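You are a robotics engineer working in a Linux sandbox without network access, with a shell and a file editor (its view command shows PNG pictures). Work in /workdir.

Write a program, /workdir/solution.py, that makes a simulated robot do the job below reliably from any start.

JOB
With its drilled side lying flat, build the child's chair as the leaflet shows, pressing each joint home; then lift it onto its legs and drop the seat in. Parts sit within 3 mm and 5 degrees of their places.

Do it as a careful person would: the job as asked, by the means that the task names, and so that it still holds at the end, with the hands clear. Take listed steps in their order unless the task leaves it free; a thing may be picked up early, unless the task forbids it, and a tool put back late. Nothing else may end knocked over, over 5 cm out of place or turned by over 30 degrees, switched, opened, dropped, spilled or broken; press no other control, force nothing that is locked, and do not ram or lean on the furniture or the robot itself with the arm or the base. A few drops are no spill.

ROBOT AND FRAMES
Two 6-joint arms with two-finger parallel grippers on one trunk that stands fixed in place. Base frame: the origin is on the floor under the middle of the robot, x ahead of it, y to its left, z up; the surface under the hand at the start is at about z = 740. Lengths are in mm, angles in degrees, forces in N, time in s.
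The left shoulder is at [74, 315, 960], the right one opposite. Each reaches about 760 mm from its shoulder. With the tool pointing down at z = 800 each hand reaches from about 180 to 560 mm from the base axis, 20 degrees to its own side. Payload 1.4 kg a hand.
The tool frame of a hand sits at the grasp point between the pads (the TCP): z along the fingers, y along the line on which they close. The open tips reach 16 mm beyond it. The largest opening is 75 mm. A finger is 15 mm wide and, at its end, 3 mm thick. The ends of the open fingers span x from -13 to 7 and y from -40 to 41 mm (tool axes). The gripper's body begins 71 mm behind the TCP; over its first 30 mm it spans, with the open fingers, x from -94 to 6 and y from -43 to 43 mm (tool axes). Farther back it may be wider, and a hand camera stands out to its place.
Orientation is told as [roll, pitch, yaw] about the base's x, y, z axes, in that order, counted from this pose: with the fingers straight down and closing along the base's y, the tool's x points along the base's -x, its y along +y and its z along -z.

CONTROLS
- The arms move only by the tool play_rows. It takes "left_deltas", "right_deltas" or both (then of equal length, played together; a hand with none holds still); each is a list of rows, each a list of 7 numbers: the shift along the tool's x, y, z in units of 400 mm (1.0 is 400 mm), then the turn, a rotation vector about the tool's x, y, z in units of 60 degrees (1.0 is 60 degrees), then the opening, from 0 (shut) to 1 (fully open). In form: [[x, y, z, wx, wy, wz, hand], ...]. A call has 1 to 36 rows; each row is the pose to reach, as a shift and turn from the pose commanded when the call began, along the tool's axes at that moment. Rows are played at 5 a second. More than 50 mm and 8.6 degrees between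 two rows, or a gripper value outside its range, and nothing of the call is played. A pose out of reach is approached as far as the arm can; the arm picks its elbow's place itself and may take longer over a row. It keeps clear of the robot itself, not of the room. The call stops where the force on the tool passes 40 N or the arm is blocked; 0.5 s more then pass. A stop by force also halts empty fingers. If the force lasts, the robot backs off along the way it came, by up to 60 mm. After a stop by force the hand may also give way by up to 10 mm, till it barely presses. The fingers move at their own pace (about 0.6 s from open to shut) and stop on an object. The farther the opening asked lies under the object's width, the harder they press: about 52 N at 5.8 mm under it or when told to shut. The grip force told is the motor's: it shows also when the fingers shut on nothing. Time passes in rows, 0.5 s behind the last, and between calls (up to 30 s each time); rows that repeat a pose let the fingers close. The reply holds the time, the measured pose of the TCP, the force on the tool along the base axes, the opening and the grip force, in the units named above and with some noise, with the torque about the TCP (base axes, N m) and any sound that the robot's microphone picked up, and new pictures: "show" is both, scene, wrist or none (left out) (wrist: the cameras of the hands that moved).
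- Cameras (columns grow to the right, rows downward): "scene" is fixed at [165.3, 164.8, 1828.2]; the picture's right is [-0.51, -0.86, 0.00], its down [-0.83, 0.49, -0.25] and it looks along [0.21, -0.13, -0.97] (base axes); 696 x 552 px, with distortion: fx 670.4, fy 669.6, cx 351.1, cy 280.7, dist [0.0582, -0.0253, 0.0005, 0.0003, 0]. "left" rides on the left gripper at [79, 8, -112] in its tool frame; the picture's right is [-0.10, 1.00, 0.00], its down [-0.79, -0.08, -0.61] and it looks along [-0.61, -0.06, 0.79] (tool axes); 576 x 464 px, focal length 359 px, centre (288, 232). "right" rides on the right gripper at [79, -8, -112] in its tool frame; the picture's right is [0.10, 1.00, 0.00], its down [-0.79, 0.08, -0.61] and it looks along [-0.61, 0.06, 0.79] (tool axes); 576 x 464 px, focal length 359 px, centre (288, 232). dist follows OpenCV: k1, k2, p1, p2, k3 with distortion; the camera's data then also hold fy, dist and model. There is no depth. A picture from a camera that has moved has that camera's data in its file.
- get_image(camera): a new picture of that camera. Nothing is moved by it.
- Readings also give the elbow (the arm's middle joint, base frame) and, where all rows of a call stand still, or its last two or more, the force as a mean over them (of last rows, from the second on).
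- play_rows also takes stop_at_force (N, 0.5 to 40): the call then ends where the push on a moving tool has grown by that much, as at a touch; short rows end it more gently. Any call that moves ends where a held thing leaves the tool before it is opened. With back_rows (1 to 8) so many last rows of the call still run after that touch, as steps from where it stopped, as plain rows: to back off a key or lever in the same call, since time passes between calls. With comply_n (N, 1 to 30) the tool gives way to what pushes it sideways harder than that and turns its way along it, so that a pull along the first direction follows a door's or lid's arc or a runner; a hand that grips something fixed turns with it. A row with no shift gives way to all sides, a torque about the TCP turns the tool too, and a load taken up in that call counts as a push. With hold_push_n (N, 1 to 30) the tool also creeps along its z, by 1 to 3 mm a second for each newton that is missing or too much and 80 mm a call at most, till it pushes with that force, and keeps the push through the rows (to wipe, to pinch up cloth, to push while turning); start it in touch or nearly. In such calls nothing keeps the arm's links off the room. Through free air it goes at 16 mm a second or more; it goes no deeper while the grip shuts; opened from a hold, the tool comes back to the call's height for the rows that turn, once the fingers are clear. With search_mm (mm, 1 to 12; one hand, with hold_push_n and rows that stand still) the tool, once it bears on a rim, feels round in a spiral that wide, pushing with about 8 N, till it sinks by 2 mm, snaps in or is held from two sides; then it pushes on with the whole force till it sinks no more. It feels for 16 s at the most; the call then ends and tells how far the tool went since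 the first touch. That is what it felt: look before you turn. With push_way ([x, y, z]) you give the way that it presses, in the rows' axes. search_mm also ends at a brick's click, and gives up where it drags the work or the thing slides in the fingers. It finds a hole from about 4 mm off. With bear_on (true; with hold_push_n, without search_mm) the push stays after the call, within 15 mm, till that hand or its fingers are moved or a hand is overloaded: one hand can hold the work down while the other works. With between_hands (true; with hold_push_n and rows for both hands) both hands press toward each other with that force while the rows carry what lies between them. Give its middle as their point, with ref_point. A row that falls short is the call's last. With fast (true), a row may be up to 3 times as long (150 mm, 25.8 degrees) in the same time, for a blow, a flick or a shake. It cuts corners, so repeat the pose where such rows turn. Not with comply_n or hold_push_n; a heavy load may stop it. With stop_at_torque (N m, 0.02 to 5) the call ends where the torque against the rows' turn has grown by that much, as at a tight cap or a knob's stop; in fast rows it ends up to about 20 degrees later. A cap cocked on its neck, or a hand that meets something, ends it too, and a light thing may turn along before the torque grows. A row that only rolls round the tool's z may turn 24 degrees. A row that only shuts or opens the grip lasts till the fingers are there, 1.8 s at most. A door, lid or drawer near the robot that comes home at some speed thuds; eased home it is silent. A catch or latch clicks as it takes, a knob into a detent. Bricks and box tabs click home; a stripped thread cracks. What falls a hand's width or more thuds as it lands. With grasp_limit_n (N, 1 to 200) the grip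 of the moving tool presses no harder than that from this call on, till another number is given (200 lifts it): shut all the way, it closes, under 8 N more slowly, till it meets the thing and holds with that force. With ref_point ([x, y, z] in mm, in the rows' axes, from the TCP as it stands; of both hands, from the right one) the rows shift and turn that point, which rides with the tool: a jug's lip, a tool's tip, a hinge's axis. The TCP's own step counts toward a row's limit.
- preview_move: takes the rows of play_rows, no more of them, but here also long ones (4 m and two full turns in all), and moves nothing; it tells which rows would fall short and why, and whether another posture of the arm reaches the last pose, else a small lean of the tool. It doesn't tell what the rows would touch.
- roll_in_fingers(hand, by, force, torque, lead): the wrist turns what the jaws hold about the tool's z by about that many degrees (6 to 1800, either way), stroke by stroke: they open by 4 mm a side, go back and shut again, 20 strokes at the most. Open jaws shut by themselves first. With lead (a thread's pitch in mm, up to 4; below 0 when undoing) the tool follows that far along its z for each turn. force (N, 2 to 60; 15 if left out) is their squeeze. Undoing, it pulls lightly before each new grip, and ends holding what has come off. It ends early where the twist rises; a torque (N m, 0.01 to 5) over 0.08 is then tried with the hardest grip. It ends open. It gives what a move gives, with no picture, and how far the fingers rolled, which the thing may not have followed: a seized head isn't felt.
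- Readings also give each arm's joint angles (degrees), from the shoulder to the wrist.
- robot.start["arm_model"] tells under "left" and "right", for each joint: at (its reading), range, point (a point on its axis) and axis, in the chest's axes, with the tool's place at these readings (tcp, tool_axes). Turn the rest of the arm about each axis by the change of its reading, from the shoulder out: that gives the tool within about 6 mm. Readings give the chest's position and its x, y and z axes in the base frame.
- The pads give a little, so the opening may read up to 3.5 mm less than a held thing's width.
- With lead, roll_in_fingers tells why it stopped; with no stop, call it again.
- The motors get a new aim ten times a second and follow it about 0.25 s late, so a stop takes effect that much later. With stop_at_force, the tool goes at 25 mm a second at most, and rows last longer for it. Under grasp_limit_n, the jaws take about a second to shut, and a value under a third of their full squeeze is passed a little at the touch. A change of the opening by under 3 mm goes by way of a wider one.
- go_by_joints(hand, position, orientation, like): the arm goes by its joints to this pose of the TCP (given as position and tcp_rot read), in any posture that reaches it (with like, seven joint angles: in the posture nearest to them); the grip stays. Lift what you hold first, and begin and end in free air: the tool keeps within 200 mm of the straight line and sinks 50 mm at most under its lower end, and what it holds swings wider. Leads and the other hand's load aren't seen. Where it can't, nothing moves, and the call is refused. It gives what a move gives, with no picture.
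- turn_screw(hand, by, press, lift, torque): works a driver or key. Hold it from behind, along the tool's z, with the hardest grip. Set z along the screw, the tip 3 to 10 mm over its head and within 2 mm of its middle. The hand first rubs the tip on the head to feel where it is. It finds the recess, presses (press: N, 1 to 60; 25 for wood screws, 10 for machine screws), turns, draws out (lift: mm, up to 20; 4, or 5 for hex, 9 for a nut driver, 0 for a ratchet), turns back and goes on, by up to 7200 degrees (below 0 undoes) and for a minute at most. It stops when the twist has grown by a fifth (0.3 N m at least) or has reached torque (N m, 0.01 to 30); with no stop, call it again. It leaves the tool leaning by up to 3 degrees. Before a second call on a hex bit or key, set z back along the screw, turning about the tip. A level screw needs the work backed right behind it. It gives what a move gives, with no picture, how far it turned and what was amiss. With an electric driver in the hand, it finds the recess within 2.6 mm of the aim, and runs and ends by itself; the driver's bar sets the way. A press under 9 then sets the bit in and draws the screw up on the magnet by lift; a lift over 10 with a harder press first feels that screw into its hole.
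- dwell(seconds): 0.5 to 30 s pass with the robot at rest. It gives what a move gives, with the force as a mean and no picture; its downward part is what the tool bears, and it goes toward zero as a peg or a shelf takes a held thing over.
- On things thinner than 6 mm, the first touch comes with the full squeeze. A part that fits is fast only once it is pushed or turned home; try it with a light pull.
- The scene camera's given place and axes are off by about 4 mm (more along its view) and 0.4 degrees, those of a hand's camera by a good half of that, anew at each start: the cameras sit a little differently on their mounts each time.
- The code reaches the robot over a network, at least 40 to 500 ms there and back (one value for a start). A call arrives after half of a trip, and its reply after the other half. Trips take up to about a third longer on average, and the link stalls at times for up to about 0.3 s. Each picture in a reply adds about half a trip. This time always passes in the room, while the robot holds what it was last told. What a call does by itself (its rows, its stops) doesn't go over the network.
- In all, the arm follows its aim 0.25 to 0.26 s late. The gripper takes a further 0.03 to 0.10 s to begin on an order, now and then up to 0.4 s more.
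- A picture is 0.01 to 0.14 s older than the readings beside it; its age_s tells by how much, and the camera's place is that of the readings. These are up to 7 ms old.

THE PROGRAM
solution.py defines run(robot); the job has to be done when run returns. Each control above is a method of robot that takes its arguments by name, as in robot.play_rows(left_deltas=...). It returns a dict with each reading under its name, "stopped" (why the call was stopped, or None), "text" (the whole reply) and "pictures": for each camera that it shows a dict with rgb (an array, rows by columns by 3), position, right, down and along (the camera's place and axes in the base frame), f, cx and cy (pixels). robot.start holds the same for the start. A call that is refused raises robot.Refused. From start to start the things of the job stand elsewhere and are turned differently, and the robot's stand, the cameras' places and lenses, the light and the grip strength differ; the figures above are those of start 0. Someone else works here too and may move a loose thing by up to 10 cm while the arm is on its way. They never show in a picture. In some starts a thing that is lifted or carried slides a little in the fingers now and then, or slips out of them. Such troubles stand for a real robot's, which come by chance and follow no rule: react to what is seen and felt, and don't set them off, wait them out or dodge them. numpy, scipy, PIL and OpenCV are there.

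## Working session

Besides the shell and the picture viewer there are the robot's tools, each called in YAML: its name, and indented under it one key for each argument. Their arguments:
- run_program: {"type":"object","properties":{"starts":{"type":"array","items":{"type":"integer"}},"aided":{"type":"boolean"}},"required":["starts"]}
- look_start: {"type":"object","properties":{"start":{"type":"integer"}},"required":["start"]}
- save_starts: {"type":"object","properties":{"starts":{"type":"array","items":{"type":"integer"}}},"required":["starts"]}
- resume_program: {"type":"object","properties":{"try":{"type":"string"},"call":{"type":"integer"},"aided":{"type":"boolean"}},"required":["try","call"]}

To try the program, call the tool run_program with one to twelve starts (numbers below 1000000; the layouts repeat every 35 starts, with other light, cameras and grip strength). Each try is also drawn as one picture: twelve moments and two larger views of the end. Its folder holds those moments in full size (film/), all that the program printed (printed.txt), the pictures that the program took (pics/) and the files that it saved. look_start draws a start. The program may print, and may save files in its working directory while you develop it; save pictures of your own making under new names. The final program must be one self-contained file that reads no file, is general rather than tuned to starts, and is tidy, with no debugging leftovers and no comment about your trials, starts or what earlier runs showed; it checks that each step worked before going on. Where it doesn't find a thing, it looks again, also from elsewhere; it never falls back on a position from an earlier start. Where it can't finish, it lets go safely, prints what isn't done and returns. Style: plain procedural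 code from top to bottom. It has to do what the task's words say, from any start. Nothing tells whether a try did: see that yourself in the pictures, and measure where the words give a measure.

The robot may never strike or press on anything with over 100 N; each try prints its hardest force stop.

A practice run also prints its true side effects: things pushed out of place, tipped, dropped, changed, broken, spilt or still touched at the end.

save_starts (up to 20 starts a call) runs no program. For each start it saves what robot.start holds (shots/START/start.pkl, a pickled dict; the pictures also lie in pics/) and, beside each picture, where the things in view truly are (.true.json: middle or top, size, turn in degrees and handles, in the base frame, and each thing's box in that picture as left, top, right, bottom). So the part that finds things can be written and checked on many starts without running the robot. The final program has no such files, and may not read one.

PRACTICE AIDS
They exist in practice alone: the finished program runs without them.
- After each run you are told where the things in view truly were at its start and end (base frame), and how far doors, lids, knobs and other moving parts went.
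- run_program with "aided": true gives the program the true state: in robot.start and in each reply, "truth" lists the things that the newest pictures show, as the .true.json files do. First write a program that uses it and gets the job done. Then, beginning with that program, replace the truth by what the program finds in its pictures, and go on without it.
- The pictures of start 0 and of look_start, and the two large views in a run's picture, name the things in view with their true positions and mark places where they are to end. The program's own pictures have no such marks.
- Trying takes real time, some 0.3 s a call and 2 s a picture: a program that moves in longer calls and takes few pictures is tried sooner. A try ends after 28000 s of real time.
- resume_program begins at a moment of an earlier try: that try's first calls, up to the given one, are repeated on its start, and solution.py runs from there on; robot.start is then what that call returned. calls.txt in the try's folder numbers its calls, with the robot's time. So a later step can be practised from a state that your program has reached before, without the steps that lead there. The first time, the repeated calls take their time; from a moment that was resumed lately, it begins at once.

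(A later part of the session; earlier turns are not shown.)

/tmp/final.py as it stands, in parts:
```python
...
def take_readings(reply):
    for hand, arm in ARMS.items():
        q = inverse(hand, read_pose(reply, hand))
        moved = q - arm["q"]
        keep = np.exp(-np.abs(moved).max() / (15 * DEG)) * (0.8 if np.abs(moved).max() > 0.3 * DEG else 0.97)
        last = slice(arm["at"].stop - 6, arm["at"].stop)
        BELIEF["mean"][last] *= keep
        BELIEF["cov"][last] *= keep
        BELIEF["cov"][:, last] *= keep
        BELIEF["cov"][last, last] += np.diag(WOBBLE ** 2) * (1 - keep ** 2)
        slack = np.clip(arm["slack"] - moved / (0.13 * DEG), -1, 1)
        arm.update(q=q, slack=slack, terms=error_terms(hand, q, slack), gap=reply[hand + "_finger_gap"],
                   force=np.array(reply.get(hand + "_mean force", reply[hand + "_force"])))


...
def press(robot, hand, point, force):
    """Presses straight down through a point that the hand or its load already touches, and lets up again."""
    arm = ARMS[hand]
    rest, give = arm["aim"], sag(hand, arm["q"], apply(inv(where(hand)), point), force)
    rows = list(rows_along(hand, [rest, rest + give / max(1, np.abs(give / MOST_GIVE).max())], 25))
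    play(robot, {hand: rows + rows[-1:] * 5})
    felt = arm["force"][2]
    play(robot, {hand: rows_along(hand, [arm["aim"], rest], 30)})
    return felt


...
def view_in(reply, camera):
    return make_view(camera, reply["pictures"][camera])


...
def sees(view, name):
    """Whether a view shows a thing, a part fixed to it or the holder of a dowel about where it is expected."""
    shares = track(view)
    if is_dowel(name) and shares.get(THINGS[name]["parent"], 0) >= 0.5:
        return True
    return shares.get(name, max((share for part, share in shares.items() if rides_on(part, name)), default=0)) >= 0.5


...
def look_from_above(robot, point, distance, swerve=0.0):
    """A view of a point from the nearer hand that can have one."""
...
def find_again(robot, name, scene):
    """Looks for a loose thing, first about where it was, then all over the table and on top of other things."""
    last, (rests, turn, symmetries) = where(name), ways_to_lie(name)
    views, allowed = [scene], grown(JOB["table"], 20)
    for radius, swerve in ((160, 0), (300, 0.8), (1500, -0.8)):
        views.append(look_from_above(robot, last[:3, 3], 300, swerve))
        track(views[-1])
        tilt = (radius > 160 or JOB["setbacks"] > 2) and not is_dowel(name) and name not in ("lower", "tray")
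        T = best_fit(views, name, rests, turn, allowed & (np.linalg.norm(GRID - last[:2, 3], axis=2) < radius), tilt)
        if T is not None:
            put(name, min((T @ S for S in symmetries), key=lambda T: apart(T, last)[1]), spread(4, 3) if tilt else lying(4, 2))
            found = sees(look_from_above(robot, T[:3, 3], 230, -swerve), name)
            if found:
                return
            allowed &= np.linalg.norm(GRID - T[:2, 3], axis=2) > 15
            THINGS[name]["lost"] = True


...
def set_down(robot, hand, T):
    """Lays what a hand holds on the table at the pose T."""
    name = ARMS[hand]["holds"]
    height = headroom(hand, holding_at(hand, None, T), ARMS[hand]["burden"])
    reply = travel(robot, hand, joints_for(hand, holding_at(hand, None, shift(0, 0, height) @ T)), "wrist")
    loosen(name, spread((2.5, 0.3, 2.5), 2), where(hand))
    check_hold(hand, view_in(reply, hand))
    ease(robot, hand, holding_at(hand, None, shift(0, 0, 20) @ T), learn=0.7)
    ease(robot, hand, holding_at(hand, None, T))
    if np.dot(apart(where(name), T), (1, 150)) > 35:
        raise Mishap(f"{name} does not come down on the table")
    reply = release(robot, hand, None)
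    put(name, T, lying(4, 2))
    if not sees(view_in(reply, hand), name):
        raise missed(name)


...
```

```bash
cd /workdir && sed -n 1981,2529p solution.py
```

```text
    """A rail may be stood out of line, if it could be turned back even from a little farther."""
    grasps = rail_grasps(f"rail {k}", (-60, -30, 0, 30, 60, 90), range(35, 116, 10))
    place = where("lower") @ rail_place(k)
    stands = either_way(place)
    for yaw in np.r_[-75:0:15, 15:91:15] * DEG:
        stands += either_way(place @ pose(rot(2, yaw)), 0.7 + plan_squaring(k, place @ pose(rot(2, 1.06 * yaw)))["cost"])
    sources = [option for cost, T in sources for option in either_way(T, cost)]
    return choose(SIDE, f"rail {k}", grasps, [cheapest_first(stands), sources], 50)


def plan_rail_laying(name, spot):
    grasps = [(cost, S @ G, width) for cost, G, width in rail_grasps(name, (-90, -50, 0, 50, 90), range(60, 121, 15)) for S in turns(2)
              if (where(name) @ S)[2, :3] @ G[:3, 2] < 0]
    return choose(SIDE, name, grasps, [[(0, spot)], [(0, where(name))]], 40)


def slip_on_dowel(robot, hand, S):
    mate(robot, hand, "lower", shift(0, 0, 7) @ S, [(0, 0, -110)], 19, [(0, 0, z) for z in (-130, -114)])


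def leave_rail(robot, hand, k):
    """Lets go of a rail on its dowel. Till it has snapped home it may lean and turn."""
    name, reply = f"rail {k}", release(robot, hand, "lower")
    put(name, rail_place(k) @ pose(rot(2, heading(THINGS[name]["T"]))), spread((0.5, 0.5, 0.4), (0.15, 0.15, 3)), "lower")
    THINGS[name]["fast"] = HEARD["snap"]
    if not HEARD["snap"]:
        loosen(name, spread(0.7, 3.5), where(name) @ shift(0, 0, -110))
    loosen("lower", lying(2.5, 0.8))
    seen = sees(view_in(reply, hand), name)
    if not seen:
        raise missed(name)


def askew(name):
    return abs(wrapped(heading(inv(where("lower")) @ where(name)), np.pi))


def shift_rail(robot, k, gap, gain):
    name = f"rail {k}"
    now = where(name)
    spots = (pose(rot(2, yaw) @ now[:3, :3], (x, y, now[2, 3]))
             for x, y, yaw in RANDOM.uniform((250, -600, -np.pi), (650, 400, np.pi), (6000, 3)))
    lay_handier(robot, name, free_spots(name, spots, gap), plan_rail_laying, lambda sources: plan_standing(k, sources), gain)


def stand_rail(robot, k):
    """Stands a rail on its dowel. If it is in line it is pressed home, else let go of before it can snap."""
    name = f"rail {k}"
    plan = plan_standing(k, [(0, where(name))])
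    if plan["cost"] > 3.3:
        shift_rail(robot, k, 18, 0.8)
        plan = plan_standing(k, [(0, where(name))])
    if plan is NO_PLAN:
        beside = cheapest_first((apart(where(f"rail {j}"), where(name))[0], j) for j in range(6)
                                if j != k and not rides_on(f"rail {j}", "lower"))
        if beside and JOB["setbacks"]:
            shift_rail(robot, beside[0][1], 35, -np.inf)
        raise Mishap(f"no arm can take {name} to its dowel")
    relabel(name, inv(where(name)) @ plan["poses"][1])
    S = inv(where("lower")) @ plan["poses"][0]
    hand = grasp(robot, plan)
    settle(hand, plan["G"])
    lift(robot, hand, 50)
    HEARD["snap"] = False
    slip_on_dowel(robot, hand, S)
    if askew(name) < 2 * DEG:
        ease(robot, hand, holding_at(hand, "lower", S), pace=5)
        snap_home(robot, hand, where(name)[:3, 3], (8, 13))
    leave_rail(robot, hand, k)


def square_rail(robot, k):
    """Takes a standing rail by its top, turns it in line with the leg and presses it home.
    One that has given trouble is first lifted off and put on its dowel anew."""
    name = f"rail {k}"
    if JOB["setbacks"]:
        loosen(name, spread(0, 3), where(name) @ shift(0, 0, -110))
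        check_standing(robot, name, "right", picture(robot, "scene"))
    plan, back = plan_squaring(k, where(name)), inv(where("lower"))
    if plan is NO_PLAN:
        plan = plan_squaring(k, where(name), 0.3)
    loosen(name, spread(0, (1.5, 1.5, 1)), where(name) @ shift(0, 0, -110))
    HEARD["snap"] = False
    hand = grasp(robot, plan)
    S = back @ plan["poses"][1]
    ARMS[hand]["burden"] = heft(hand)
    glide(robot, hand, shift(0, 0, 5) @ where(hand))
    if THINGS[name]["presses"]:
        loosen(name, spread(0.5, 2.5), where(hand))
        glide(robot, hand, shift(0, 0, 35) @ where(hand))
        slip_on_dowel(robot, hand, S)
    for _ in range(3):
        if not HEARD["snap"]:
            reply = ease(robot, hand, holding_at(hand, "lower", shift(0, 0, 6) @ S), "wrist", pace=10)
            loosen("lower", lying(1.5, 0.5))
            check_hold(hand, view_in(reply, hand))
            if askew(name) < 1.5 * DEG:
                ease(robot, hand, holding_at(hand, "lower", S), pace=5)
                snap_home(robot, hand, where(name)[:3, 3], (12, 20))
                break
    THINGS[name]["presses"] += 1
    leave_rail(robot, hand, k)


def in_place(name, S):
    distance, angle = apart(where(name), where("lower") @ S)
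    return distance < 1.8 and angle < 2.5 * DEG


def fit_rail(robot, k):
    """A rail counts as home if it was heard to snap, or if it stands true after being pressed twice."""
    def home():
        return rail["fast"] or rail["presses"] > 1 and any(in_place(f"rail {k}", S) for _, S in either_way(rail_place(k)))

    rail = THINGS[f"rail {k}"]
    if rail["parent"] != "lower":
        rail.update(fast=False, presses=0)
        stand_rail(robot, k)
    if not home():
        square_rail(robot, k)
    if not home():
        raise Mishap(f"rail {k} does not snap home")


# ---------------------------------------------------------------- the second side

UPPER_PLACE = shift(0, 0, 238)


def plan_upper(sources):
    return choose(SIDE, "upper", frame_grasps(), [[(0, where("lower") @ UPPER_PLACE)], sources], 36)


def plan_frame_laying(name, spot):
    return choose(SIDE, name, frame_grasps(), [[(0, spot)], [(0, where(name))]], 40)


def fit_upper(robot):
    now = where("upper")
    if THINGS["upper"]["parent"] == "lower":
        return
    if plan_upper([(0, now)])["cost"] > 3:
        spots = (shift(x, y, 0) @ now @ pose(rot(2, yaw)) for x, y, yaw in RANDOM.normal(size=(4000, 3)) * (80, 80, 0.5))
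        lay_handier(robot, "upper", free_spots("upper", spots, 15), plan_frame_laying, plan_upper)
    hand = grasp(robot, plan_upper([(0, where("upper"))]))
    lift(robot, hand, 50)
    HEARD["snap"] = False
    mate(robot, hand, "lower", shift(0, 0, 1) @ UPPER_PLACE, np.c_[HOLES, np.full(6, -9)][[2, 3, 5]], 13, np.c_[HOLES, np.full(6, -25)])
    snap_home(robot, hand, where(hand)[:3, 3], (12, 20))
    reply = release(robot, hand, "lower")
    put("upper", UPPER_PLACE, spread((0.5, 0.5, 3), (1, 1, 0.2)), "lower")
    loosen("lower", lying(2.5, 0.8))
    track(view_in(reply, hand))


def press_joint(robot, k):
    """Presses the second side down on a rail with shut fingertips."""
    def tips(yaw, lean, height):
        return tool_pose(apply(where("upper"), (*HOLES[k], 9 + height)), yaw, lean) @ shift(-7, 0, -16)

    options = []
    for hand in SIDE:
        around, ahead = obstacles(hand, parked=True), bearing(hand, tips(0, 0, 0)[:3, 3])
        for swerve, lean in itertools.product(np.arange(-30, 31, 15) * DEG, np.arange(5, 66, 10) * DEG):
            T = tips(ahead + swerve, lean, 30)
            options.append((abs(swerve) + abs(lean - 0.25) + strain(hand, T) + crowding(hand, T, around, 0), hand, ahead + swerve, lean))
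    if not cheapest_first(options):
        raise Mishap(f"no arm reaches joint {k}")
    _, hand, yaw, lean = cheapest_first(options)[0]
    park(robot, PARTNER[hand])
    ARMS[hand]["opening"] = 0
    reply = travel(robot, hand, joints_for(hand, tips(yaw, lean, 30)), "wrist")
    loosen("lower", lying(2, 0.6))
    track(view_in(reply, hand))
    ease(robot, hand, tips(yaw, lean, 0))
    press(robot, hand, apply(where("upper"), (*HOLES[k], 9)), min(24, 12 / np.sin(lean)))
    glide(robot, hand, tips(yaw, lean, 35))


def press_joints(robot):
    for k in (0, 2, 3, 1, 4, 5):
        press_joint(robot, k)
    loosen("upper", spread((0, 0, 0.5), (0.15, 0.15, 0)))
    track(look_from_above(robot, apply(where("upper"), (*HOLES[1], 0)), 280))
    if not in_place("upper", UPPER_PLACE):
        loosen("upper", spread((0, 0, 3), (1, 1, 0)))
        raise Mishap("the second side does not sit home")
    HEARD["pop"] = False


# ---------------------------------------------------------------- standing the chair up, and its seat

SEAT_PLACE = pose(np.array([[0, 0, 1], [-1, 0, 0], [0, -1, 0]]), (-1, 2, 119))
SEAT_CORNERS = np.array([(112, 108, -4), (112, -108, -4), (-78, 0, -4)])
SKEW = 5 * DEG
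FEET = np.array(list(itertools.product([-200], (-110, 110), (-9, 247))))


def seat_grasps():
    """Grasps of the seat's front edge that point about at its middle."""
    return [(abs(y) / 300 + abs(swerve), tool_pose((-103, y, -4.5), np.arctan2(-y, 103) + swerve, np.pi / 2, roll), 9)
            for y in (-70, -35, 0, 35, 70) for swerve in (-0.2, 0, 0.2) for roll in (-np.pi / 2, np.pi / 2)]


def tipped_about(point, degrees):
    """Raises the seat's front and lowers its back."""
    return pose(rot(1, degrees * DEG), point) @ inv(shift(*point))


def seat_tilts():
    """A wrist that cannot lie level takes the seat at a slant; the seat then tips to suit the fingers."""
    return [(dip / 30, where("seat") @ tipped_about((-103, 0, -4.5), dip)) for dip in range(0, 25, 6)]


def plan_seat():
    return choose(SIDE, "seat", seat_grasps(), [seat_tilts()] + [[(0, where("lower") @ seat_at(24, out))] for out in (0, 30)], 20)


def seat_effort(holds, around, T):
    """The cost of bringing the seat to the chair at the pose T, in the best of these holds."""
    far, near = (T @ seat_at(20, out) for out in (70, 0))
    options = cheapest_first((cost + sum(strain(hand, S @ G, inv(G)[:3, 3], 3) for S in (far, near)), hand, G) for cost, hand, G in holds)
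    return min((cost + crowding(hand, far @ G, around[hand], 26) for cost, hand, G in options[:2]), default=np.inf)


def chair_grasps():
    """Grasps of a side frame's own seat rail, from outside or from the seat's side, in line with the centre of mass,
    and of a back leg. A rail between the frames is no handle: the chair's weight can turn it on its dowels."""
    grasps = [(abs(lean) / 100, S @ tool_pose((0, 0, 0), yaw, lean * DEG), 36) for yaw in (-np.pi / 2, np.pi / 2)
              for S in (shift(-28, -34, 238), pose(rot(0, np.pi), (-28, -34, 0))) for lean in (-12, 12, *range(-40, 41, 8))]
    grasps += [(0.5, pose(rot(1, np.pi / 2), (-26, -26, z)) @ tool_pose((0, 0, 0), -np.pi / 2, lean * DEG), 15)
               for z in (0.5, 238.5) for lean in (32, 36)]
    return grasps + [(0.5 + abs(lean) / 100, tool_pose((3 + max(lean, 0) / 8, -96, 240), 0, lean * DEG), 28) for lean in (-15, 0, 15, 30)]


def chair_spots():
    """Free poses for the chair, standing or lying, each with the cost of putting the seat in there."""
    def rated(spots):
        return [(seat_effort(holds, around, T), T) for T in free_spots("lower", (T for T in spots if on_table(apply(T, FEET), 30)), 26)]

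    plans = (choose([hand], "seat", [option], [seat_tilts()], 60) for hand in SIDE for option in seat_grasps())
    holds = cheapest_first((plan["cost"], plan["hand"], plan["G"]) for plan in plans if plan is not NO_PLAN)[:12]
    around = {hand: obstacles(hand, "lower", parked=True) for hand in SIDE}
    spots = rated(pose(rot(2, yaw) @ rot(1, -np.pi / 2), (x, y, TABLE + 200)) @ shift(0, 0, -119)
                  for x, y, yaw in RANDOM.uniform((300, -500, -np.pi), (680, 420, np.pi), (10000, 3)))
    spots += rated(shift(x, y, 0) @ T @ pose(rot(0, yaw)) for _, T in cheapest_first(spots)[:50]
                   for x, y, yaw in RANDOM.normal(size=(12, 3)) * (30, 30, 0.12))
    flat = (pose(rot(2, yaw), (x, y, TABLE + 9)) for x, y, yaw in RANDOM.uniform((250, -400, -np.pi), (600, 400, np.pi), (16000, 3)))
    return spots + [(np.inf, T) for T in itertools.islice(free_spots("lower", flat, 20), 500)]


def hops(costs, efforts):
    """The cheapest series of (hold, spot, next spot) from spot 0 on. Each hold has its costs at all spots,
    and an effort remains at the last spot."""
    left = efforts
    for _ in range(5):
        onward = (costs + left).min(1)
        left = np.minimum(efforts, (costs + onward[:, None]).min(0) + 1)
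    series, spot = [], 0
    while left[spot] < efforts[spot]:
        hold = np.argmin(costs[:, spot] + onward)
        series.append((hold, spot, np.argmin(costs[hold] + left)))
        spot = series[-1][2]
    return series


def plan_chair_moves(options):
    """Plans that take the chair from the first of these rated spots to a good one. The costs are guessed from
    the arms' reach, and worked out in full only along the series that looks best."""
    def plan(hold, *places):
        return choose([holds[hold][0]], "lower", [holds[hold][1]], [[(0, spots[k])] for k in places], rises[list(places)])

    def guess(hand, G, T, rise):
        cost = strain(hand, T @ G)
        return cost if cost == np.inf else cost + strain(hand, shift(0, 0, rise) @ T @ G, apply(inv(G), centre), weight)

    efforts, spots = map(np.array, zip(*options))
    holds, (centre, weight) = list(itertools.product(SIDE, chair_grasps())), heft("lower")
    rises = np.where(spots[:, 2, 0] > 0.9, 38, 20)
    costs = np.array([[cost / 2 + guess(hand, G, *place) for place in zip(spots, rises)] for hand, (cost, G, _) in holds])
    known, blocked = set(), 0
    while len(known) < 4000 and blocked < 8:
        series = hops(costs, efforts)
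        unknown = {(hold, k) for hold, *places in series for k in places} - known
        for hold, k in unknown:
            costs[hold, k] = plan(hold, k)["cost"] - holds[hold][1][0] / 2
        known |= unknown
        if not unknown:
            stuck = next((hold for hold, here, there in series if not has_way(plan(hold, there, here))), None)
            if stuck is None:
                return [plan(hold, there, here) for hold, here, there in series]
            costs[stuck], blocked = np.inf, blocked + 1
    return []


def seat_cost():
    return plan_seat()["cost"] if where("lower")[2, 0] > 0.9 else np.inf


def stand_up(robot):
    """Lifts the chair onto its legs, in as many moves as it takes to get it to where a hand can bring the seat."""
    spots = chair_spots()
    for _ in range(6):
        plans = plan_chair_moves([(seat_cost(), where("lower"))] + spots)
        if plans:
            carry(robot, plans[0])
        if len(plans) < 2 and seat_cost() < np.inf:
            return
        if not plans:
            break
    raise Mishap("the chair cannot be stood where an arm can bring the seat")


def seat_at(up, out, lead=1, side=0, skew=0):
    """The seat's pose in the chair, raised and drawn forward. Of the two corners that pass between the back legs,
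    lead names one; side shifts the seat that way, and a skew holds the other corner back."""
    x, y, _ = SEAT_CORNERS[0]
    return shift(up, out, 0) @ SEAT_PLACE @ pose(rot(2, -lead * skew), (x, lead * (y + side), 0)) @ shift(-x, -lead * y, 0)


def seat_height():
    """How far the seat's highest cleat is above its place. One that rests on a rail is 14 mm above."""
    return offsets("seat", "lower", SEAT_PLACE, np.vstack([s["corners"] for s in SEAT[2:]]))[:, 0].max()


def take_seat(robot):
    """Lifts the seat from its stand, or draws it off the chair. Gives the hand."""
    plan = plan_seat()
    if plan is NO_PLAN:
        raise Mishap("no arm can take the seat to the chair")
    tilt, on_chair = inv(where("seat")) @ plan["poses"][0], rides_on("seat", "lower")
    hand = grasp(robot, dict(plan, G=tilt @ plan["G"]))
    put("seat", inv(plan["G"]), np.zeros(6), hand)
    loosen("seat", spread((2.5, 0.5, 2.5), 2), where(hand))
    lift(robot, hand, 16 if on_chair else 50 + 200 * tilt[0, 2])
    if on_chair:
        ARMS[hand]["source"] = None, where("seat stand")
        draw_seat_out(robot, hand)
    return hand


def draw_seat_out(robot, hand):
    for out in (8 + offsets("seat", "lower", SEAT_PLACE, SEAT_CORNERS)[:, 1].max(), 48):
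        ease(robot, hand, holding_at(hand, "lower", seat_at(26, out)))


def thread_seat(robot, hand, watcher, lead):
    """Takes one back corner of the seat between the back legs, leans it on its leg and swings the other in.
    Tells whether both got in."""
    if not line_up(robot, hand, "lower", seat_at(26, 36, lead, -9, SKEW), SEAT_CORNERS[:2], watcher, [2]):
        return False
    for side, skew in ((-9, SKEW), (5, SKEW), (5, 0)):
        reply = ease(robot, hand, holding_at(hand, "lower", seat_at(25, 17, lead, side, skew)), "none" if skew else "wrist", pace=4)
    loosen("lower", lying(5, 2))
    loosen("seat", spread((1, 0.3, 1), (0.5, 1.5, 0.5)), where(hand))
    seen = check_hold(hand, picture(robot, watcher)).get("lower", 1) > 0.5
    check_hold(hand, view_in(reply, hand))
    return seen and offsets("seat", "lower", SEAT_PLACE, SEAT_CORNERS[:2])[:, 1].max() < 24.5


def seat_tipped(hand, up, degrees):
    """The tool's pose that holds the seat's back this far over its rail and its front higher."""
    return holding_at(hand, "lower", seat_at(up, 3) @ tipped_about((96, 0, -9), degrees))


def sink_seat(robot, hand, watcher):
    """Lowers the seat, back first, till the cleats under it are between the rails. Tells whether they are."""
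    line_up(robot, hand, "lower", seat_at(21, 4), SEAT_CORNERS, watcher, [2])
    for radius in (0, 3, 6):
        if radius:
            stir(robot, hand, seat_tipped(hand, 5, 2.5), where(hand)[:3, 3], radius)
        check_hold(hand, view_in(ease(robot, hand, seat_tipped(hand, -1, 3.5), "wrist", pace=4), hand))
        if offsets("seat", "lower", SEAT_PLACE, SEAT_CORNERS[:2])[:, 0].max() < 8:
            return True
    return False


def let_seat_drop(robot, hand):
    """Rests the seat's back on its rail and opens the fingers so high up that the lower one cannot strike the front rail.
    Then it eases the front down on that finger and draws it out."""
    ARMS[hand].update(burden=(np.zeros(3), 1.5), bias=ARMS[hand]["empty bias"])
    for _ in range(2):
        ease(robot, hand, seat_tipped(hand, 0, 5), learn=0.6, pace=4)
    set_jaws(robot, hand, ARMS[hand]["width"] + 6)
    ease(robot, hand, seat_tipped(hand, 0, 3), pace=2)
    return release(robot, hand, "lower", 6, where("lower")[:3, :2] @ (0.1, 1))


def lower_seat(robot):
    """Slides the seat's notches round the back legs and lowers it onto the rails."""
    hand = take_seat(robot)
    lead = min((1, -1), key=lambda lead: strain(hand, holding_at(hand, "lower", seat_at(25, 30, lead, 0, SKEW))))
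    watcher = bring_near(robot, hand, "lower", seat_at(45, 65), SEAT_CORNERS + 10 * UP)
    for swerve in (0.6, -0.6, None):
        if thread_seat(robot, hand, watcher, lead) and sink_seat(robot, hand, watcher):
            break
        draw_seat_out(robot, hand)
        if swerve is None:
            raise Mishap("the seat does not go in")
        loosen("lower", lying(5, 2))
        view = watch(robot, hand, SEAT_CORNERS + 10 * UP, swerve)
        watcher, lead = view["camera"], -lead
        if check_hold(hand, view).get("lower", 1) < 0.5:
            raise missed("lower")
    reply = let_seat_drop(robot, hand)
    put("seat", seat_at(0, 4), spread((4, 4, 3), 1), "lower")
    loosen("lower", lying(3, 1))
    track(picture(robot, watcher))
    track(view_in(reply, hand))


def push_seat_home(robot):
    """The fingers draw the seat forward as they leave; their tips push it back against the legs."""
    def tips(out):
        reach = max(G[0, :3] @ (x, 0, 16) for x in (-4, 7))
        return where("lower") @ SEAT_PLACE @ shift(-9 - reach - out, 0, 1) @ G

    plan = choose(SIDE, "seat", seat_grasps(), [[(0, where("lower") @ seat_at(0, 48))]], 0)
    if plan is NO_PLAN:
        raise Mishap("no arm can push the seat home")
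    hand, G = plan["hand"], plan["G"]
    park(robot, PARTNER[hand])
    ARMS[hand]["opening"] = 4
    track(view_in(travel(robot, hand, joints_for(hand, tips(28)), "wrist"), hand))
    ease(robot, hand, tips(-6), pace=4)
    reply = glide(robot, hand, tips(30), "wrist")
    put("seat", seat_at(THINGS["seat"]["T"][0, 3] - SEAT_PLACE[0, 3], 1), spread(3, 1), "lower")
    loosen("lower", lying(3, 1))
    track(view_in(reply, hand))


def drop_seat_in(robot):
    if JOB["setbacks"] and not rides_on("seat", "lower") and seat_cost() == np.inf:
        stand_up(robot)
    if not rides_on("seat", "lower") or seat_height() > 6 or JOB["setbacks"] > 2:
        lower_seat(robot)
    for swerve in (0, 0.6, -0.6):
        if seat_height() < 6:
            push_seat_home(robot)
        loosen("seat", spread(5, 1.5))
        share = track(look_from_above(robot, where("seat")[:3, 3], 280, swerve)).get("seat", 0)
        track(picture(robot, "scene"))
        if share > 0.7 and in_place("seat", SEAT_PLACE):
            return
    raise Mishap("the seat does not lie in its place")


# ---------------------------------------------------------------- the whole job

TRIES = 6


def reachable(hand, poses):
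    """The first of these poses to which a hand can take what it holds."""
    around = obstacles(hand, parked=True)
    for T in poses:
        tools = [holding_at(hand, None, shift(0, 0, z) @ T) for z in (0, 45)]
        if drawn_back(hand, tools[0]) is not None and all(
                strain(hand, P) < 1 and crowding(hand, P, around, ARMS[hand]["gap"] + SPARE) < np.inf for P in tools):
            return T
    raise Mishap(f"the {hand} hand finds no place for what it holds")


def put_back(robot, hand):
    """Returns what a hand holds to where it came from, or lays it near there."""
    name, (base, S) = ARMS[hand]["holds"], ARMS[hand]["source"]
    if apart(where(name), where(base) @ S)[0] < 15:
        release(robot, hand, base)
        return
    glide(robot, hand, shift(0, 0, 35) @ where(hand), pace=8)
    park(robot, PARTNER[hand])
    if base is None:
        moves = RANDOM.normal(size=(600, 3)) * np.linspace((10, 10, 0.1), (200, 200, 2), 600)
        if name == "seat":
            spots = (S @ pose(rot(2, yaw)) @ tipped_about((48, 0, -9), dip) for dip in (0, 10, 20) for yaw in moves[:, 2])
        else:
            spots = free_spots(name, (shift(x, y, 0) @ pose(rot(2, yaw) @ S[:3, :3], S[:3, 3]) for x, y, yaw in moves), 15)
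        set_down(robot, hand, reachable(hand, itertools.chain([S], spots)))
        return
    if is_dowel(name):
        S = inv(where(base)) @ reachable(hand, (where(base) @ S @ turn for turn in turns(24)))
    mate(robot, hand, base, S, [(0, 0, -20)], 26 if base.startswith("rail") else 16)
    release(robot, hand, base)


def empty_hand(robot, hand):
    """Puts back what a hand still holds, or notes that it is gone, and gets the fingers clear."""
    arm = ARMS[hand]
    if has_lost(hand):
        attach(arm["holds"], None)
        THINGS[arm["holds"]]["lost"] = True
        arm.update(holds=None, burden=NO_BURDEN)
    if arm["holds"]:
        put_back(robot, hand)
    arm["bias"] = np.zeros(6)
    if clearance(hand, arm["q"], obstacles(hand), 18) < 18:
        if arm["opening"] == 0:
            set_jaws(robot, hand, arm["gap"] + 12)
        draw_back(robot, hand)


def persist(robot, step, *arguments):
    """Does a step; where it goes amiss, takes stock and tries again. Tells whether it got done."""
    for JOB["setbacks"] in range(TRIES):
        try:
            if JOB["setbacks"]:
                for hand in SIDE:
                    empty_hand(robot, hand)
            if JOB["setbacks"] or any(thing["suspect"] for thing in THINGS.values()):
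                review(robot)
            step(robot, *arguments)
            return True
        except (Mishap, robot.Refused) as trouble:
            print(f"Setback: {trouble}.")
    return False


def stand_back(robot):
    """Puts down what the hands still hold and takes them out of the way."""
    for move, hand in itertools.product((empty_hand, empty_hand, park), SIDE):
        try:
            move(robot, hand)
        except (Mishap, robot.Refused) as trouble:
            print(f"While standing back: {trouble}.")


def run(robot):
    stages = [("lay out the drilled side", lay_out_side, [()]),
              ("put six dowels in it", fit_dowel, [(k, False) for k in (5, 4, 1, 3, 0, 2)]),
              ("press on the seat rails", fit_rail, [(0,), (1,)]),
              ("press on the stretchers", fit_rail, [(2,), (3,)]),
              ("press on the back rails", fit_rail, [(5,), (4,)]),
              ("put six dowels in the rails", fit_dowel, [(k, True) for k in (5, 4, 1, 3, 0, 2)]),
              ("put on the second side", fit_upper, [()]),
              ("press its joints home", press_joints, [()]),
              ("lift the chair onto its legs", stand_up, [()]),
              ("drop the seat in", drop_seat_in, [()])]
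    try:
        survey(robot)
    except (Mishap, robot.Refused) as trouble:
        print(f"Not done: the whole job ({trouble}).")
        return
    try:
        while stages and all(persist(robot, stages[0][1], *arguments) for arguments in stages[0][2]):
            stages.pop(0)
    finally:
        stand_back(robot)
    undone = [words for words, _, _ in stages] + ["press home a joint that was heard to come apart"] * HEARD["pop"]
    print("Not done: " + "; ".join(undone) + "." if undone else "The chair stands, with its seat in.")
```

```bash
cd /workdir && cat > dev/final.sh <<'EOF'
#!/bin/bash
cd /workdir; cat src/[a-y]_*.py | grep -v '#DEV' > /tmp/final.py && python3 - <<'F'
s=open('/tmp/final.py').read().rstrip()+'\n'
def sub(a,b):
    global s
    assert s.count(a)==1,(a,s.count(a))
    s=s.replace(a,b)
sub('''            found = sees(look_from_above(robot, T[:3, 3], 230, -swerve), name)
            if found:
''','''            if sees(look_from_above(robot, T[:3, 3], 230, -swerve), name):
''')
sub('''    seen = sees(view_in(reply, hand), name)
    if not seen:
''','''    if not sees(view_in(reply, hand), name):
''')
sub('''    felt = arm["force"][2]
''','')
sub('''    return felt
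''','')
sub('''gap=reply[hand + "_finger_gap"],
                   force=np.array(reply.get(hand + "_mean force", reply[hand + "_force"])))''','''gap=reply[hand + "_finger_gap"])''')
open('/workdir/solution.py','w').write(s)
F
python3 -m py_compile solution.py && ! grep -n -E "note\(|checkpoint|truth|DEV" solution.py; wc solution.py
EOF
dev/final.sh; grep -n '"force"\|felt\|= press(' solution.py
python3 - <<'EOF'
import ast,re,builtins
s=open('/workdir/solution.py').read()
t=ast.parse(s)
top=set()
for n in t.body:
    if isinstance(n,(ast.FunctionDef,ast.ClassDef)): top.add(n.name)
    elif isinstance(n,ast.Assign):
        for x in n.targets:
            for y in ast.walk(x):
                if isinstance(y,ast.Name): top.add(y.id)
    elif isinstance(n,(ast.Import,ast.ImportFrom)):
        for a in n.names: top.add(a.asname or a.name)
loads={n.id for n in ast.walk(t) if isinstance(n,ast.Name) and isinstance(n.ctx,ast.Load)}
print('unused top',top-loads)
for f in t.body:
    if isinstance(f,ast.FunctionDef):
        st={n.id for n in ast.walk(f) if isinstance(n,ast.Name) and isinstance(n.ctx,ast.Store)}|{a.arg for a in ast.walk(f) if isinstance(a,ast.arg)}|{n.name for n in ast.walk(f) if isinstance(n,(ast.FunctionDef,ast.ExceptHandler)) and n is not f and n.name}
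        ld={n.id for n in ast.walk(f) if isinstance(n,ast.Name) and isinstance(n.ctx,ast.Load)}
        if st-ld-{'_'}: print(f.name,'unused',st-ld-{'_'})
        if ld-st-top-set(dir(builtins)): print(f.name,'undefined',ld-st-top-set(dir(builtins)))
print(max(map(len,s.splitlines())))
EOF
grep -n "open(\|import \|print(" solution.py; ps aux --sort=-%cpu | head -5; df -h /workdir | tail -1; free -m
```

```text
  2524  15681 118358 solution.py
unused top set()
148
6:import contextlib
7:import itertools
9:import cv2
10:import numpy as np
11:from scipy.spatial import ConvexHull
12:from scipy.spatial.transform import Rotation
743:def footprint(shapes, size=GRID.shape[:2], origin=GRID[0, 0]):
765:            body = footprint([(pose(rot(2, yaw)) @ rest, solids)], (2 * half + 1,) * 2, np.full(2, -2.0 * half))
776:        best[footprint([(poses[-1][1], solids) for solids, _ in parts])] = 0
1274:    parts = grown(footprint([(where(n), THINGS[n]["solids"]) for n in parts_known()]), 22)
2489:            print(f"Setback: {trouble}.")
2499:            print(f"While standing back: {trouble}.")
2516:        print(f"Not done: the whole job ({trouble}).")
2524:    print("Not done: " + "; ".join(undone) + "." if undone else "The chair stands, with its seat in.")
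USER       PID %CPU %MEM    VSZ   RSS TTY      STAT START   TIME COMMAND
root      8717  0.8  0.0      0     0 ?        I    Dec23   5:25 [kdamond.0]
root         1  0.6  0.4  69760 16516 ?        S<Ll Dec23   8:17 /process_api --firecracker-init --addr 0.0.0.0:2024 --max-ws-buffer-size 32768 --block-local-connections --log-vsock-port 5002 --control-vsock-port 5001 --listen-vsock-port 2024 --tcp-readiness-only --auth-required
root        51  0.0  0.0      0     0 ?        S    Dec23   0:25 [kswapd0]
/dev/vda        252G   21G   61G  26% /
               total        used        free      shared  buff/cache   available
Mem:            3984         440        2809          13        1029        3544
Swap:              0           0           0
```

run_program:
  starts: [4010,4011,4012,4013,4014,4015,4016,4017,4018,4019]
  aided: false

```text
start 4010: the program ran to its end; ended at 1879 s after 574 calls; force stops 0; side effects: none; picture: runs/038_start4010/film.png
truly, at the start (base frame, mm): left side frame middle [413.0, -30.0, 749.0], turned -88.0 degrees; chair dowel middle [449.0, 328.0, 765.0], turned -90.0 degrees; chair dowel middle [449.0, 296.0, 765.0], turned -90.0 degrees; chair dowel middle [449.0, 264.0, 765.0], turned -90.0 degrees; chair dowel middle [449.0, 232.0, 765.0], turned -90.0 degrees; chair dowel middle [494.0, 328.0, 765.0], turned -90.0 degrees; chair dowel middle [494.0, 296.0, 765.0], turned -90.0 degrees; chair dowel middle [494.0, 264.0, 765.0], turned -90.0 degrees; chair dowel middle [494.0, 232.0, 765.0], turned -90.0 degrees; chair dowel middle [539.0, 328.0, 765.0], turned -90.0 degrees; chair dowel middle [539.0, 296.0, 765.0], turned -90.0 degrees; chair dowel middle [539.0, 264.0, 765.0], turned -90.0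 degrees; chair dowel middle [539.0, 232.0, 765.0], turned -90.0 degrees; drop-in seat middle [575.0, -330.0, 797.0], turned -90.0 degrees; pine seat rail middle [295.0, -201.0, 758.0], turned -88.0 degrees; pine seat rail middle [283.0, -256.0, 758.0], turned -91.0 degrees
truly, at the end (base frame, mm): left side frame middle [539.0, 381.0, 940.0], turned -29.0 degrees; drop-in seat middle [475.0, 278.0, 935.0], turned -119.0 degrees; wide back rail middle [566.0, 230.0, 1108.0], turned 151.0 degrees; wide back rail middle [566.0, 230.0, 1025.0], turned 151.0 degrees; right side frame middle [424.0, 172.0, 940.0], turned -29.0 degrees
Setback: too little of rail 0 is in sight.
Setback: the seat does not lie in its place.
Setback: the seat does not lie in its place.
Setback: no arm can take the seat to the chair.
Setback: no arm can take the seat to the chair.
Setback: no arm can take the seat to the chair.
Setback: no arm can take the seat to the chair.
Not done: drop the seat in.

start 4011: the program ran to its end; ended at 1790 s after 505 calls; force stops 0; side effects: none; picture: runs/038_start4011/film.png
truly, at the start (base frame, mm): left side frame middle [405.0, 70.0, 749.0], turned -89.0 degrees; chair dowel middle [449.0, 428.0, 765.0], turned -90.0 degrees; chair dowel middle [449.0, 396.0, 765.0], turned -90.0 degrees; chair dowel middle [449.0, 364.0, 765.0], turned -90.0 degrees; chair dowel middle [449.0, 332.0, 765.0], turned -90.0 degrees; chair dowel middle [494.0, 428.0, 765.0], turned -90.0 degrees; chair dowel middle [494.0, 396.0, 765.0], turned -90.0 degrees; chair dowel middle [494.0, 364.0, 765.0], turned -90.0 degrees; chair dowel middle [494.0, 332.0, 765.0], turned -90.0 degrees; chair dowel middle [539.0, 428.0, 765.0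], turned -90.0 degrees; chair dowel middle [539.0, 396.0, 765.0], turned -90.0 degrees; chair dowel middle [539.0, 364.0, 765.0], turned -90.0 degrees; chair dowel middle [539.0, 332.0, 765.0], turned -90.0 degrees; drop-in seat middle [575.0, -230.0, 797.0], turned -90.0 degrees; pine seat rail middle [313.0, -76.0, 758.0], turned -90.0 degrees; pine seat rail middle [276.0, -145.0, 758.0], turned -91.0 degrees
truly, at the end (base frame, mm): left side frame middle [535.0, 497.0, 940.0], turned -17.0 degrees; drop-in seat middle [497.0, 384.0, 928.0], turned -106.0 degrees; pine seat rail middle [408.0, 410.0, 912.0], turned 163.0 degrees; thin stretcher middle [408.0, 411.0, 825.0], turned 163.0 degrees; wide back rail middle [593.0, 355.0, 1108.0], turned 163.0 degrees; wide back rail middle [592.0, 355.0, 1025.0], turned 163.0 degrees; right side frame middle [466.0, 269.0, 940.0], turned -17.0 degrees
The chair stands, with its seat in.

start 4012: the program ran to its end; ended at 1566 s after 495 calls; force stops 0; side effects: none; picture: runs/038_start4012/film.png
truly, at the start (base frame, mm): left side frame middle [422.0, -29.0, 749.0], turned -93.0 degrees; chair dowel middle [449.0, 328.0, 765.0], turned -90.0 degrees; chair dowel middle [449.0, 296.0, 765.0], turned -90.0 degrees; chair dowel middle [449.0, 264.0, 765.0], turned -90.0 degrees; chair dowel middle [449.0, 232.0, 765.0], turned -90.0 degrees; chair dowel middle [494.0, 328.0, 765.0], turned -90.0 degrees; chair dowel middle [494.0, 296.0, 765.0], turned -90.0 degrees; chair dowel middle [494.0, 264.0, 765.0], turned -90.0 degrees; chair dowel middle [494.0, 232.0, 765.0], turned -90.0 degrees; chair dowel middle [539.0, 328.0, 765.0], turned -90.0 degrees; chair dowel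 middle [539.0, 296.0, 765.0], turned -90.0 degrees; chair dowel middle [539.0, 264.0, 765.0], turned -90.0 degrees; chair dowel middle [539.0, 232.0, 765.0], turned -90.0 degrees; drop-in seat middle [575.0, -330.0, 797.0], turned -90.0 degrees; pine seat rail middle [333.0, -197.0, 758.0], turned -89.0 degrees; pine seat rail middle [311.0, -259.0, 758.0], turned -93.0 degrees
truly, at the end (base frame, mm): left side frame middle [528.0, 388.0, 940.0], turned -21.0 degrees; drop-in seat middle [483.0, 278.0, 928.0], turned -111.0 degrees; pine seat rail middle [396.0, 312.0, 912.0], turned 159.0 degrees; thin stretcher middle [395.0, 312.0, 825.0], turned 159.0 degrees; wide back rail middle [575.0, 243.0, 1108.0], turned 159.0 degrees; wide back rail middle [575.0, 243.0, 1025.0], turned 159.0 degrees; right side frame middle [442.0, 166.0, 940.0], turned -21.0 degrees
truly, parts that move: fittings box lid flap turns from 90 (shut) to 0 (open) degrees: 0 at the start, 0 to 0 on the way, 0 at the end
The chair stands, with its seat in.

start 4013: the program ran to its end; ended at 1626 s after 488 calls; force stops 0; side effects: none; picture: runs/038_start4013/film.png
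truly, at the start (base frame, mm): left side frame middle [477.0, -28.0, 749.0], turned -85.0 degrees; chair dowel middle [549.0, 328.0, 765.0], turned -90.0 degrees; chair dowel middle [549.0, 296.0, 765.0], turned -90.0 degrees; chair dowel middle [549.0, 264.0, 765.0], turned -90.0 degrees; chair dowel middle [549.0, 232.0, 765.0], turned -90.0 degrees; chair dowel middle [594.0, 328.0, 765.0], turned -90.0 degrees; chair dowel middle [594.0, 296.0, 765.0], turned -90.0 degrees; chair dowel middle [594.0, 264.0, 765.0], turned -90.0 degrees; chair dowel middle [594.0, 232.0, 765.0], turned -90.0 degrees; chair dowel middle [639.0, 328.0, 765.0], turned -90.0 degrees; chair dowel middle [639.0, 296.0, 765.0], turned -90.0 degrees; chair dowel middle [639.0, 264.0, 765.0], turned -90.0 degrees; chair dowel middle [639.0, 232.0, 765.0], turned -90.0 degrees; drop-in seat middle [675.0, -330.0, 797.0], turned -90.0 degrees; pine seat rail middle [399.0, -182.0, 758.0], turned -89.0 degrees; pine seat rail middle [434.0, -236.0, 758.0], turned -86.0 degrees
truly, at the end (base frame, mm): left side frame middle [655.0, 383.0, 940.0], turned -27.0 degrees; drop-in seat middle [598.0, 279.0, 928.0], turned -117.0 degrees; pine seat rail middle [515.0, 321.0, 912.0], turned 153.0 degrees; thin stretcher middle [515.0, 321.0, 825.0], turned 153.0 degrees; wide back rail middle [686.0, 233.0, 1108.0], turned 153.0 degrees; wide back rail middle [686.0, 233.0, 1025.0], turned 153.0 degrees; right side frame middle [546.0, 171.0, 940.0], turned -27.0 degrees
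The chair stands, with its seat in.

start 4014: the program ran to its end; ended at 1875 s after 537 calls; force stops 0; side effects: none; picture: runs/038_start4014/film.png
truly, at the start (base frame, mm): left side frame middle [373.0, -1.0, 749.0], turned 94.0 degrees; chair dowel middle [449.0, 378.0, 765.0], turned -90.0 degrees; chair dowel middle [449.0, 346.0, 765.0], turned -90.0 degrees; chair dowel middle [449.0, 314.0, 765.0], turned -90.0 degrees; chair dowel middle [449.0, 282.0, 765.0], turned -90.0 degrees; chair dowel middle [494.0, 378.0, 765.0], turned -90.0 degrees; chair dowel middle [494.0, 346.0, 765.0], turned -90.0 degrees; chair dowel middle [494.0, 314.0, 765.0], turned -90.0 degrees; chair dowel middle [494.0, 282.0, 765.0], turned -90.0 degrees; chair dowel middle [539.0, 378.0, 765.0], turned -90.0 degrees; chair dowel middle [539.0, 346.0, 765.0], turned -90.0 degrees; chair dowel middle [539.0, 314.0, 765.0], turned -90.0 degrees; chair dowel middle [539.0, 282.0, 765.0], turned -90.0 degrees; drop-in seat middle [575.0, -280.0, 797.0], turned -90.0 degrees; pine seat rail middle [315.0, -164.0, 758.0], turned -93.0 degrees; pine seat rail middle [288.0, -209.0, 758.0], turned -93.0 degrees
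truly, at the end (base frame, mm): left side frame middle [456.0, 195.0, 940.0], turned 6.0 degrees; drop-in seat middle [466.0, 76.0, 928.0], turned -84.0 degrees; pine seat rail middle [372.0, 67.0, 912.0], turned 6.0 degrees; thin stretcher middle [372.0, 67.0, 825.0], turned -174.0 degrees; wide back rail middle [564.0, 86.0, 1108.0], turned -174.0 degrees; wide back rail middle [563.0, 86.0, 1025.0], turned -174.0 degrees; right side frame middle [479.0, -42.0, 940.0], turned 6.0 degrees
Setback: rail 2 is not where it was.
Setback: too little of rail 4 is in sight.
The chair stands, with its seat in.

start 4015: the program ran to its end; ended at 1726 s after 512 calls; force stops 0; side effects: none; picture: runs/038_start4015/film.png
truly, at the start (base frame, mm): left side frame middle [449.0, -52.0, 749.0], turned -94.0 degrees; chair dowel middle [499.0, 328.0, 765.0], turned -90.0 degrees; chair dowel middle [499.0, 296.0, 765.0], turned -90.0 degrees; chair dowel middle [499.0, 264.0, 765.0], turned -90.0 degrees; chair dowel middle [499.0, 232.0, 765.0], turned -90.0 degrees; chair dowel middle [544.0, 328.0, 765.0], turned -90.0 degrees; chair dowel middle [544.0, 296.0, 765.0], turned -90.0 degrees; chair dowel middle [544.0, 264.0, 765.0], turned -90.0 degrees; chair dowel middle [544.0, 232.0, 765.0], turned -90.0 degrees; chair dowel middle [589.0, 328.0, 765.0], turned -90.0 degrees; chair dowel middle [589.0, 296.0, 765.0], turned -90.0 degrees; chair dowel middle [589.0, 264.0, 765.0], turned -90.0 degrees; chair dowel middle [589.0, 232.0, 765.0], turned -90.0 degrees; drop-in seat middle [625.0, -330.0, 797.0], turned -90.0 degrees; pine seat rail middle [354.0, -201.0, 758.0], turned -90.0 degrees; pine seat rail middle [331.0, -246.0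, 758.0], turned -87.0 degrees
truly, at the end (base frame, mm): left side frame middle [586.0, 391.0, 940.0], turned -21.0 degrees; drop-in seat middle [540.0, 280.0, 928.0], turned -111.0 degrees; pine seat rail middle [453.0, 314.0, 912.0], turned -21.0 degrees; thin stretcher middle [453.0, 314.0, 825.0], turned 159.0 degrees; wide back rail middle [632.0, 245.0, 1108.0], turned 159.0 degrees; wide back rail middle [632.0, 245.0, 1025.0], turned 159.0 degrees; right side frame middle [500.0, 168.0, 940.0], turned -21.0 degrees
Setback: rail 2 is not where it was.
The chair stands, with its seat in.

start 4016: the program ran to its end; ended at 1895 s after 573 calls; force stops 0; side effects: none; picture: runs/038_start4016/film.png
truly, at the start (base frame, mm): left side frame middle [483.0, -32.0, 749.0], turned -89.0 degrees; chair dowel middle [499.0, 328.0, 765.0], turned -90.0 degrees; chair dowel middle [499.0, 296.0, 765.0], turned -90.0 degrees; chair dowel middle [499.0, 264.0, 765.0], turned -90.0 degrees; chair dowel middle [499.0, 232.0, 765.0], turned -90.0 degrees; chair dowel middle [544.0, 328.0, 765.0], turned -90.0 degrees; chair dowel middle [544.0, 296.0, 765.0], turned -90.0 degrees; chair dowel middle [544.0, 264.0, 765.0], turned -90.0 degrees; chair dowel middle [544.0, 232.0, 765.0], turned -90.0 degrees; chair dowel middle [589.0, 328.0, 765.0], turned -90.0 degrees; chair dowel middle [589.0, 296.0, 765.0], turned -90.0 degrees; chair dowel middle [589.0, 264.0, 765.0], turned -90.0 degrees; chair dowel middle [589.0, 232.0, 765.0], turned -90.0 degrees; drop-in seat middle [625.0, -330.0, 797.0], turned -90.0 degrees; pine seat rail middle [373.0, -179.0, 758.0], turned -87.0 degrees; pine seat rail middle [383.0, -256.0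, 758.0], turned -87.0 degrees
truly, at the end (base frame, mm): left side frame middle [569.0, 386.0, 940.0], turned -23.0 degrees; drop-in seat middle [521.0, 277.0, 928.0], turned -112.0 degrees; pine seat rail middle [435.0, 313.0, 913.0], turned -23.0 degrees; thin stretcher middle [434.0, 313.0, 825.0], turned 157.0 degrees; wide back rail middle [612.0, 238.0, 1025.0], turned 157.0 degrees; wide back rail middle [612.0, 238.0, 1108.0], turned 157.0 degrees; right side frame middle [477.0, 166.0, 940.0], turned -23.0 degrees
Setback: rail 0 is not where it was.
Setback: rail 3 is not where it was.
Setback: upper has slipped out of the fingers.
The chair stands, with its seat in.

start 4017: the program ran to its end; ended at 1796 s after 511 calls; force stops 0; side effects: none; picture: runs/038_start4017/film.png
truly, at the start (base frame, mm): left side frame middle [420.0, -55.0, 749.0], turned -93.0 degrees; chair dowel middle [449.0, 328.0, 765.0], turned -90.0 degrees; chair dowel middle [449.0, 296.0, 765.0], turned -90.0 degrees; chair dowel middle [449.0, 264.0, 765.0], turned -90.0 degrees; chair dowel middle [449.0, 232.0, 765.0], turned -90.0 degrees; chair dowel middle [494.0, 328.0, 765.0], turned -90.0 degrees; chair dowel middle [494.0, 296.0, 765.0], turned -90.0 degrees; chair dowel middle [494.0, 264.0, 765.0], turned -90.0 degrees; chair dowel middle [494.0, 232.0, 765.0], turned -90.0 degrees; chair dowel middle [539.0, 328.0, 765.0], turned -90.0 degrees; chair dowel middle [539.0, 296.0, 765.0], turned -90.0 degrees; chair dowel middle [539.0, 264.0, 765.0], turned -90.0 degrees; chair dowel middle [539.0, 232.0, 765.0], turned -90.0 degrees; drop-in seat middle [575.0, -330.0, 797.0], turned -90.0 degrees; pine seat rail middle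 [319.0, -204.0, 758.0], turned -89.0 degrees; pine seat rail middle [309.0, -252.0, 758.0], turned -87.0 degrees
truly, at the end (base frame, mm): left side frame middle [400.0, 373.0, 940.0], turned 32.0 degrees; drop-in seat middle [462.0, 271.0, 928.0], turned -58.0 degrees; thin stretcher middle [382.0, 221.0, 825.0], turned -148.0 degrees; wide back rail middle [545.0, 323.0, 1108.0], turned -148.0 degrees; wide back rail middle [545.0, 323.0, 1025.0], turned -148.0 degrees; right side frame middle [526.0, 171.0, 940.0], turned 32.0 degrees
The chair stands, with its seat in.

start 4018: the program ran to its end; ended at 1152 s after 325 calls; force stops 0; side effects: none; picture: runs/038_start4018/film.png
truly, at the start (base frame, mm): left side frame middle [499.0, 10.0, 749.0], turned -85.0 degrees; chair dowel middle [549.0, 378.0, 765.0], turned -90.0 degrees; chair dowel middle [549.0, 346.0, 765.0], turned -90.0 degrees; chair dowel middle [549.0, 314.0, 765.0], turned -90.0 degrees; chair dowel middle [549.0, 282.0, 765.0], turned -90.0 degrees; chair dowel middle [594.0, 378.0, 765.0], turned -90.0 degrees; chair dowel middle [594.0, 346.0, 765.0], turned -90.0 degrees; chair dowel middle [594.0, 314.0, 765.0], turned -90.0 degrees; chair dowel middle [594.0, 282.0, 765.0], turned -90.0 degrees; chair dowel middle [639.0, 378.0, 765.0], turned -90.0 degrees; chair dowel middle [639.0, 346.0, 765.0], turned -90.0 degrees; chair dowel middle [639.0, 314.0, 765.0], turned -90.0 degrees; chair dowel middle [639.0, 282.0, 765.0], turned -90.0 degrees; drop-in seat middle [675.0, -280.0, 797.0], turned -90.0 degrees; pine seat rail middle [427.0, -159.0, 758.0], turned -95.0 degrees; pine seat rail middle [414.0, -203.0, 758.0], turned -90.0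 degrees
truly, at the end (base frame, mm): left side frame middle [382.0, 31.0, 749.0], turned -90.0 degrees; chair dowel middle [467.0, -65.0, 764.0], turned -135.0 degrees; chair dowel middle [594.0, 378.0, 765.0], turned -90.0 degrees; chair dowel middle [594.0, 346.0, 765.0], turned -90.0 degrees; chair dowel middle [639.0, 378.0, 765.0], turned -90.0 degrees; chair dowel middle [639.0, 346.0, 765.0], turned -90.0 degrees; chair dowel middle [639.0, 314.0, 765.0], turned -90.0 degrees; chair dowel middle [639.0, 282.0, 765.0], turned -90.0 degrees; drop-in seat middle [676.0, -279.0, 797.0], turned -90.0 degrees; pine seat rail middle [355.0, 127.0, 868.0], turned 90.0 degrees; pine seat rail middle [354.0, -65.0, 868.0], turned 90.0 degrees; thin stretcher middle [268.0, 127.0, 868.0], turned 90.0 degrees; thin stretcher middle [267.0, -65.0, 868.0], turned 90.0 degrees; wide back rail middle [550.0, -65.0, 868.0], turned 89.0 degrees; wide back rail middle [632.0, -468.0, 764.0], turned -90.0 degrees; right side frame middle [494.0, 275.0, 749.0], turned -90.0 degrees
Setback: rail 5 is not where it was.
Setback: rail 4 is not where it was.
Setback: rail 4 is not where it was.
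Setback: rail 4 is not where it was.
Setback: rail 4 is not where it was.
Setback: rail 4 is not where it was.
Setback: rail 4 is not where it was.
Not done: press on the back rails; put six dowels in the rails; put on the second side; press its joints home; lift the chair onto its legs; drop the seat in.

start 4019: the program ran to its end; ended at 2441 s after 672 calls; force stops 0; side effects: none; picture: runs/038_start4019/film.png
truly, at the start (base frame, mm): left side frame middle [419.0, 19.0, 749.0], turned -85.0 degrees; chair dowel middle [449.0, 378.0, 765.0], turned -90.0 degrees; chair dowel middle [449.0, 346.0, 765.0], turned -90.0 degrees; chair dowel middle [449.0, 314.0, 765.0], turned -90.0 degrees; chair dowel middle [449.0, 282.0, 765.0], turned -90.0 degrees; chair dowel middle [494.0, 378.0, 765.0], turned -90.0 degrees; chair dowel middle [494.0, 346.0, 765.0], turned -90.0 degrees; chair dowel middle [494.0, 314.0, 765.0], turned -90.0 degrees; chair dowel middle [494.0, 282.0, 765.0], turned -90.0 degrees; chair dowel middle [539.0, 378.0, 765.0], turned -90.0 degrees; chair dowel middle [539.0, 346.0, 765.0], turned -90.0 degrees; chair dowel middle [539.0, 314.0, 765.0], turned -90.0 degrees; chair dowel middle [539.0, 282.0, 765.0], turned -90.0 degrees; drop-in seat middle [575.0, -280.0, 797.0], turned -90.0 degrees; pine seat rail middle [315.0, -158.0, 758.0], turned -91.0 degrees; pine seat rail middle [298.0, -210.0, 758.0], turned -87.0 degrees
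truly, at the end (base frame, mm): left side frame middle [522.0, 439.0, 940.0], turned -15.0 degrees; drop-in seat middle [538.0, -371.0, 787.0], turned -56.0 degrees; pine seat rail middle [399.0, 349.0, 912.0], turned -15.0 degrees; pine seat rail middle [584.0, 300.0, 912.0], turned 165.0 degrees; thin stretcher middle [398.0, 349.0, 825.0], turned 165.0 degrees; thin stretcher middle [584.0, 300.0, 825.0], turned 165.0 degrees; wide back rail middle [585.0, 299.0, 1024.0], turned -15.0 degrees; wide back rail middle [585.0, 299.0, 1107.0], turned -15.0 degrees; right side frame middle [461.0, 209.0, 940.0], turned -15.0 degrees
Setback: too little of rail 5 is in sight.
Setback: rail 5 does not snap home.
Setback: too little of rail 4 is in sight.
Setback: rail 4 does not snap home.
Setback: lower is not where it was.
Setback: seat is not where it was.
Setback: lower is not where it was.
Setback: seat is not where it was.
Setback: lower is not where it was.
Setback: seat is not where it was.
Not done: drop the seat in.
```

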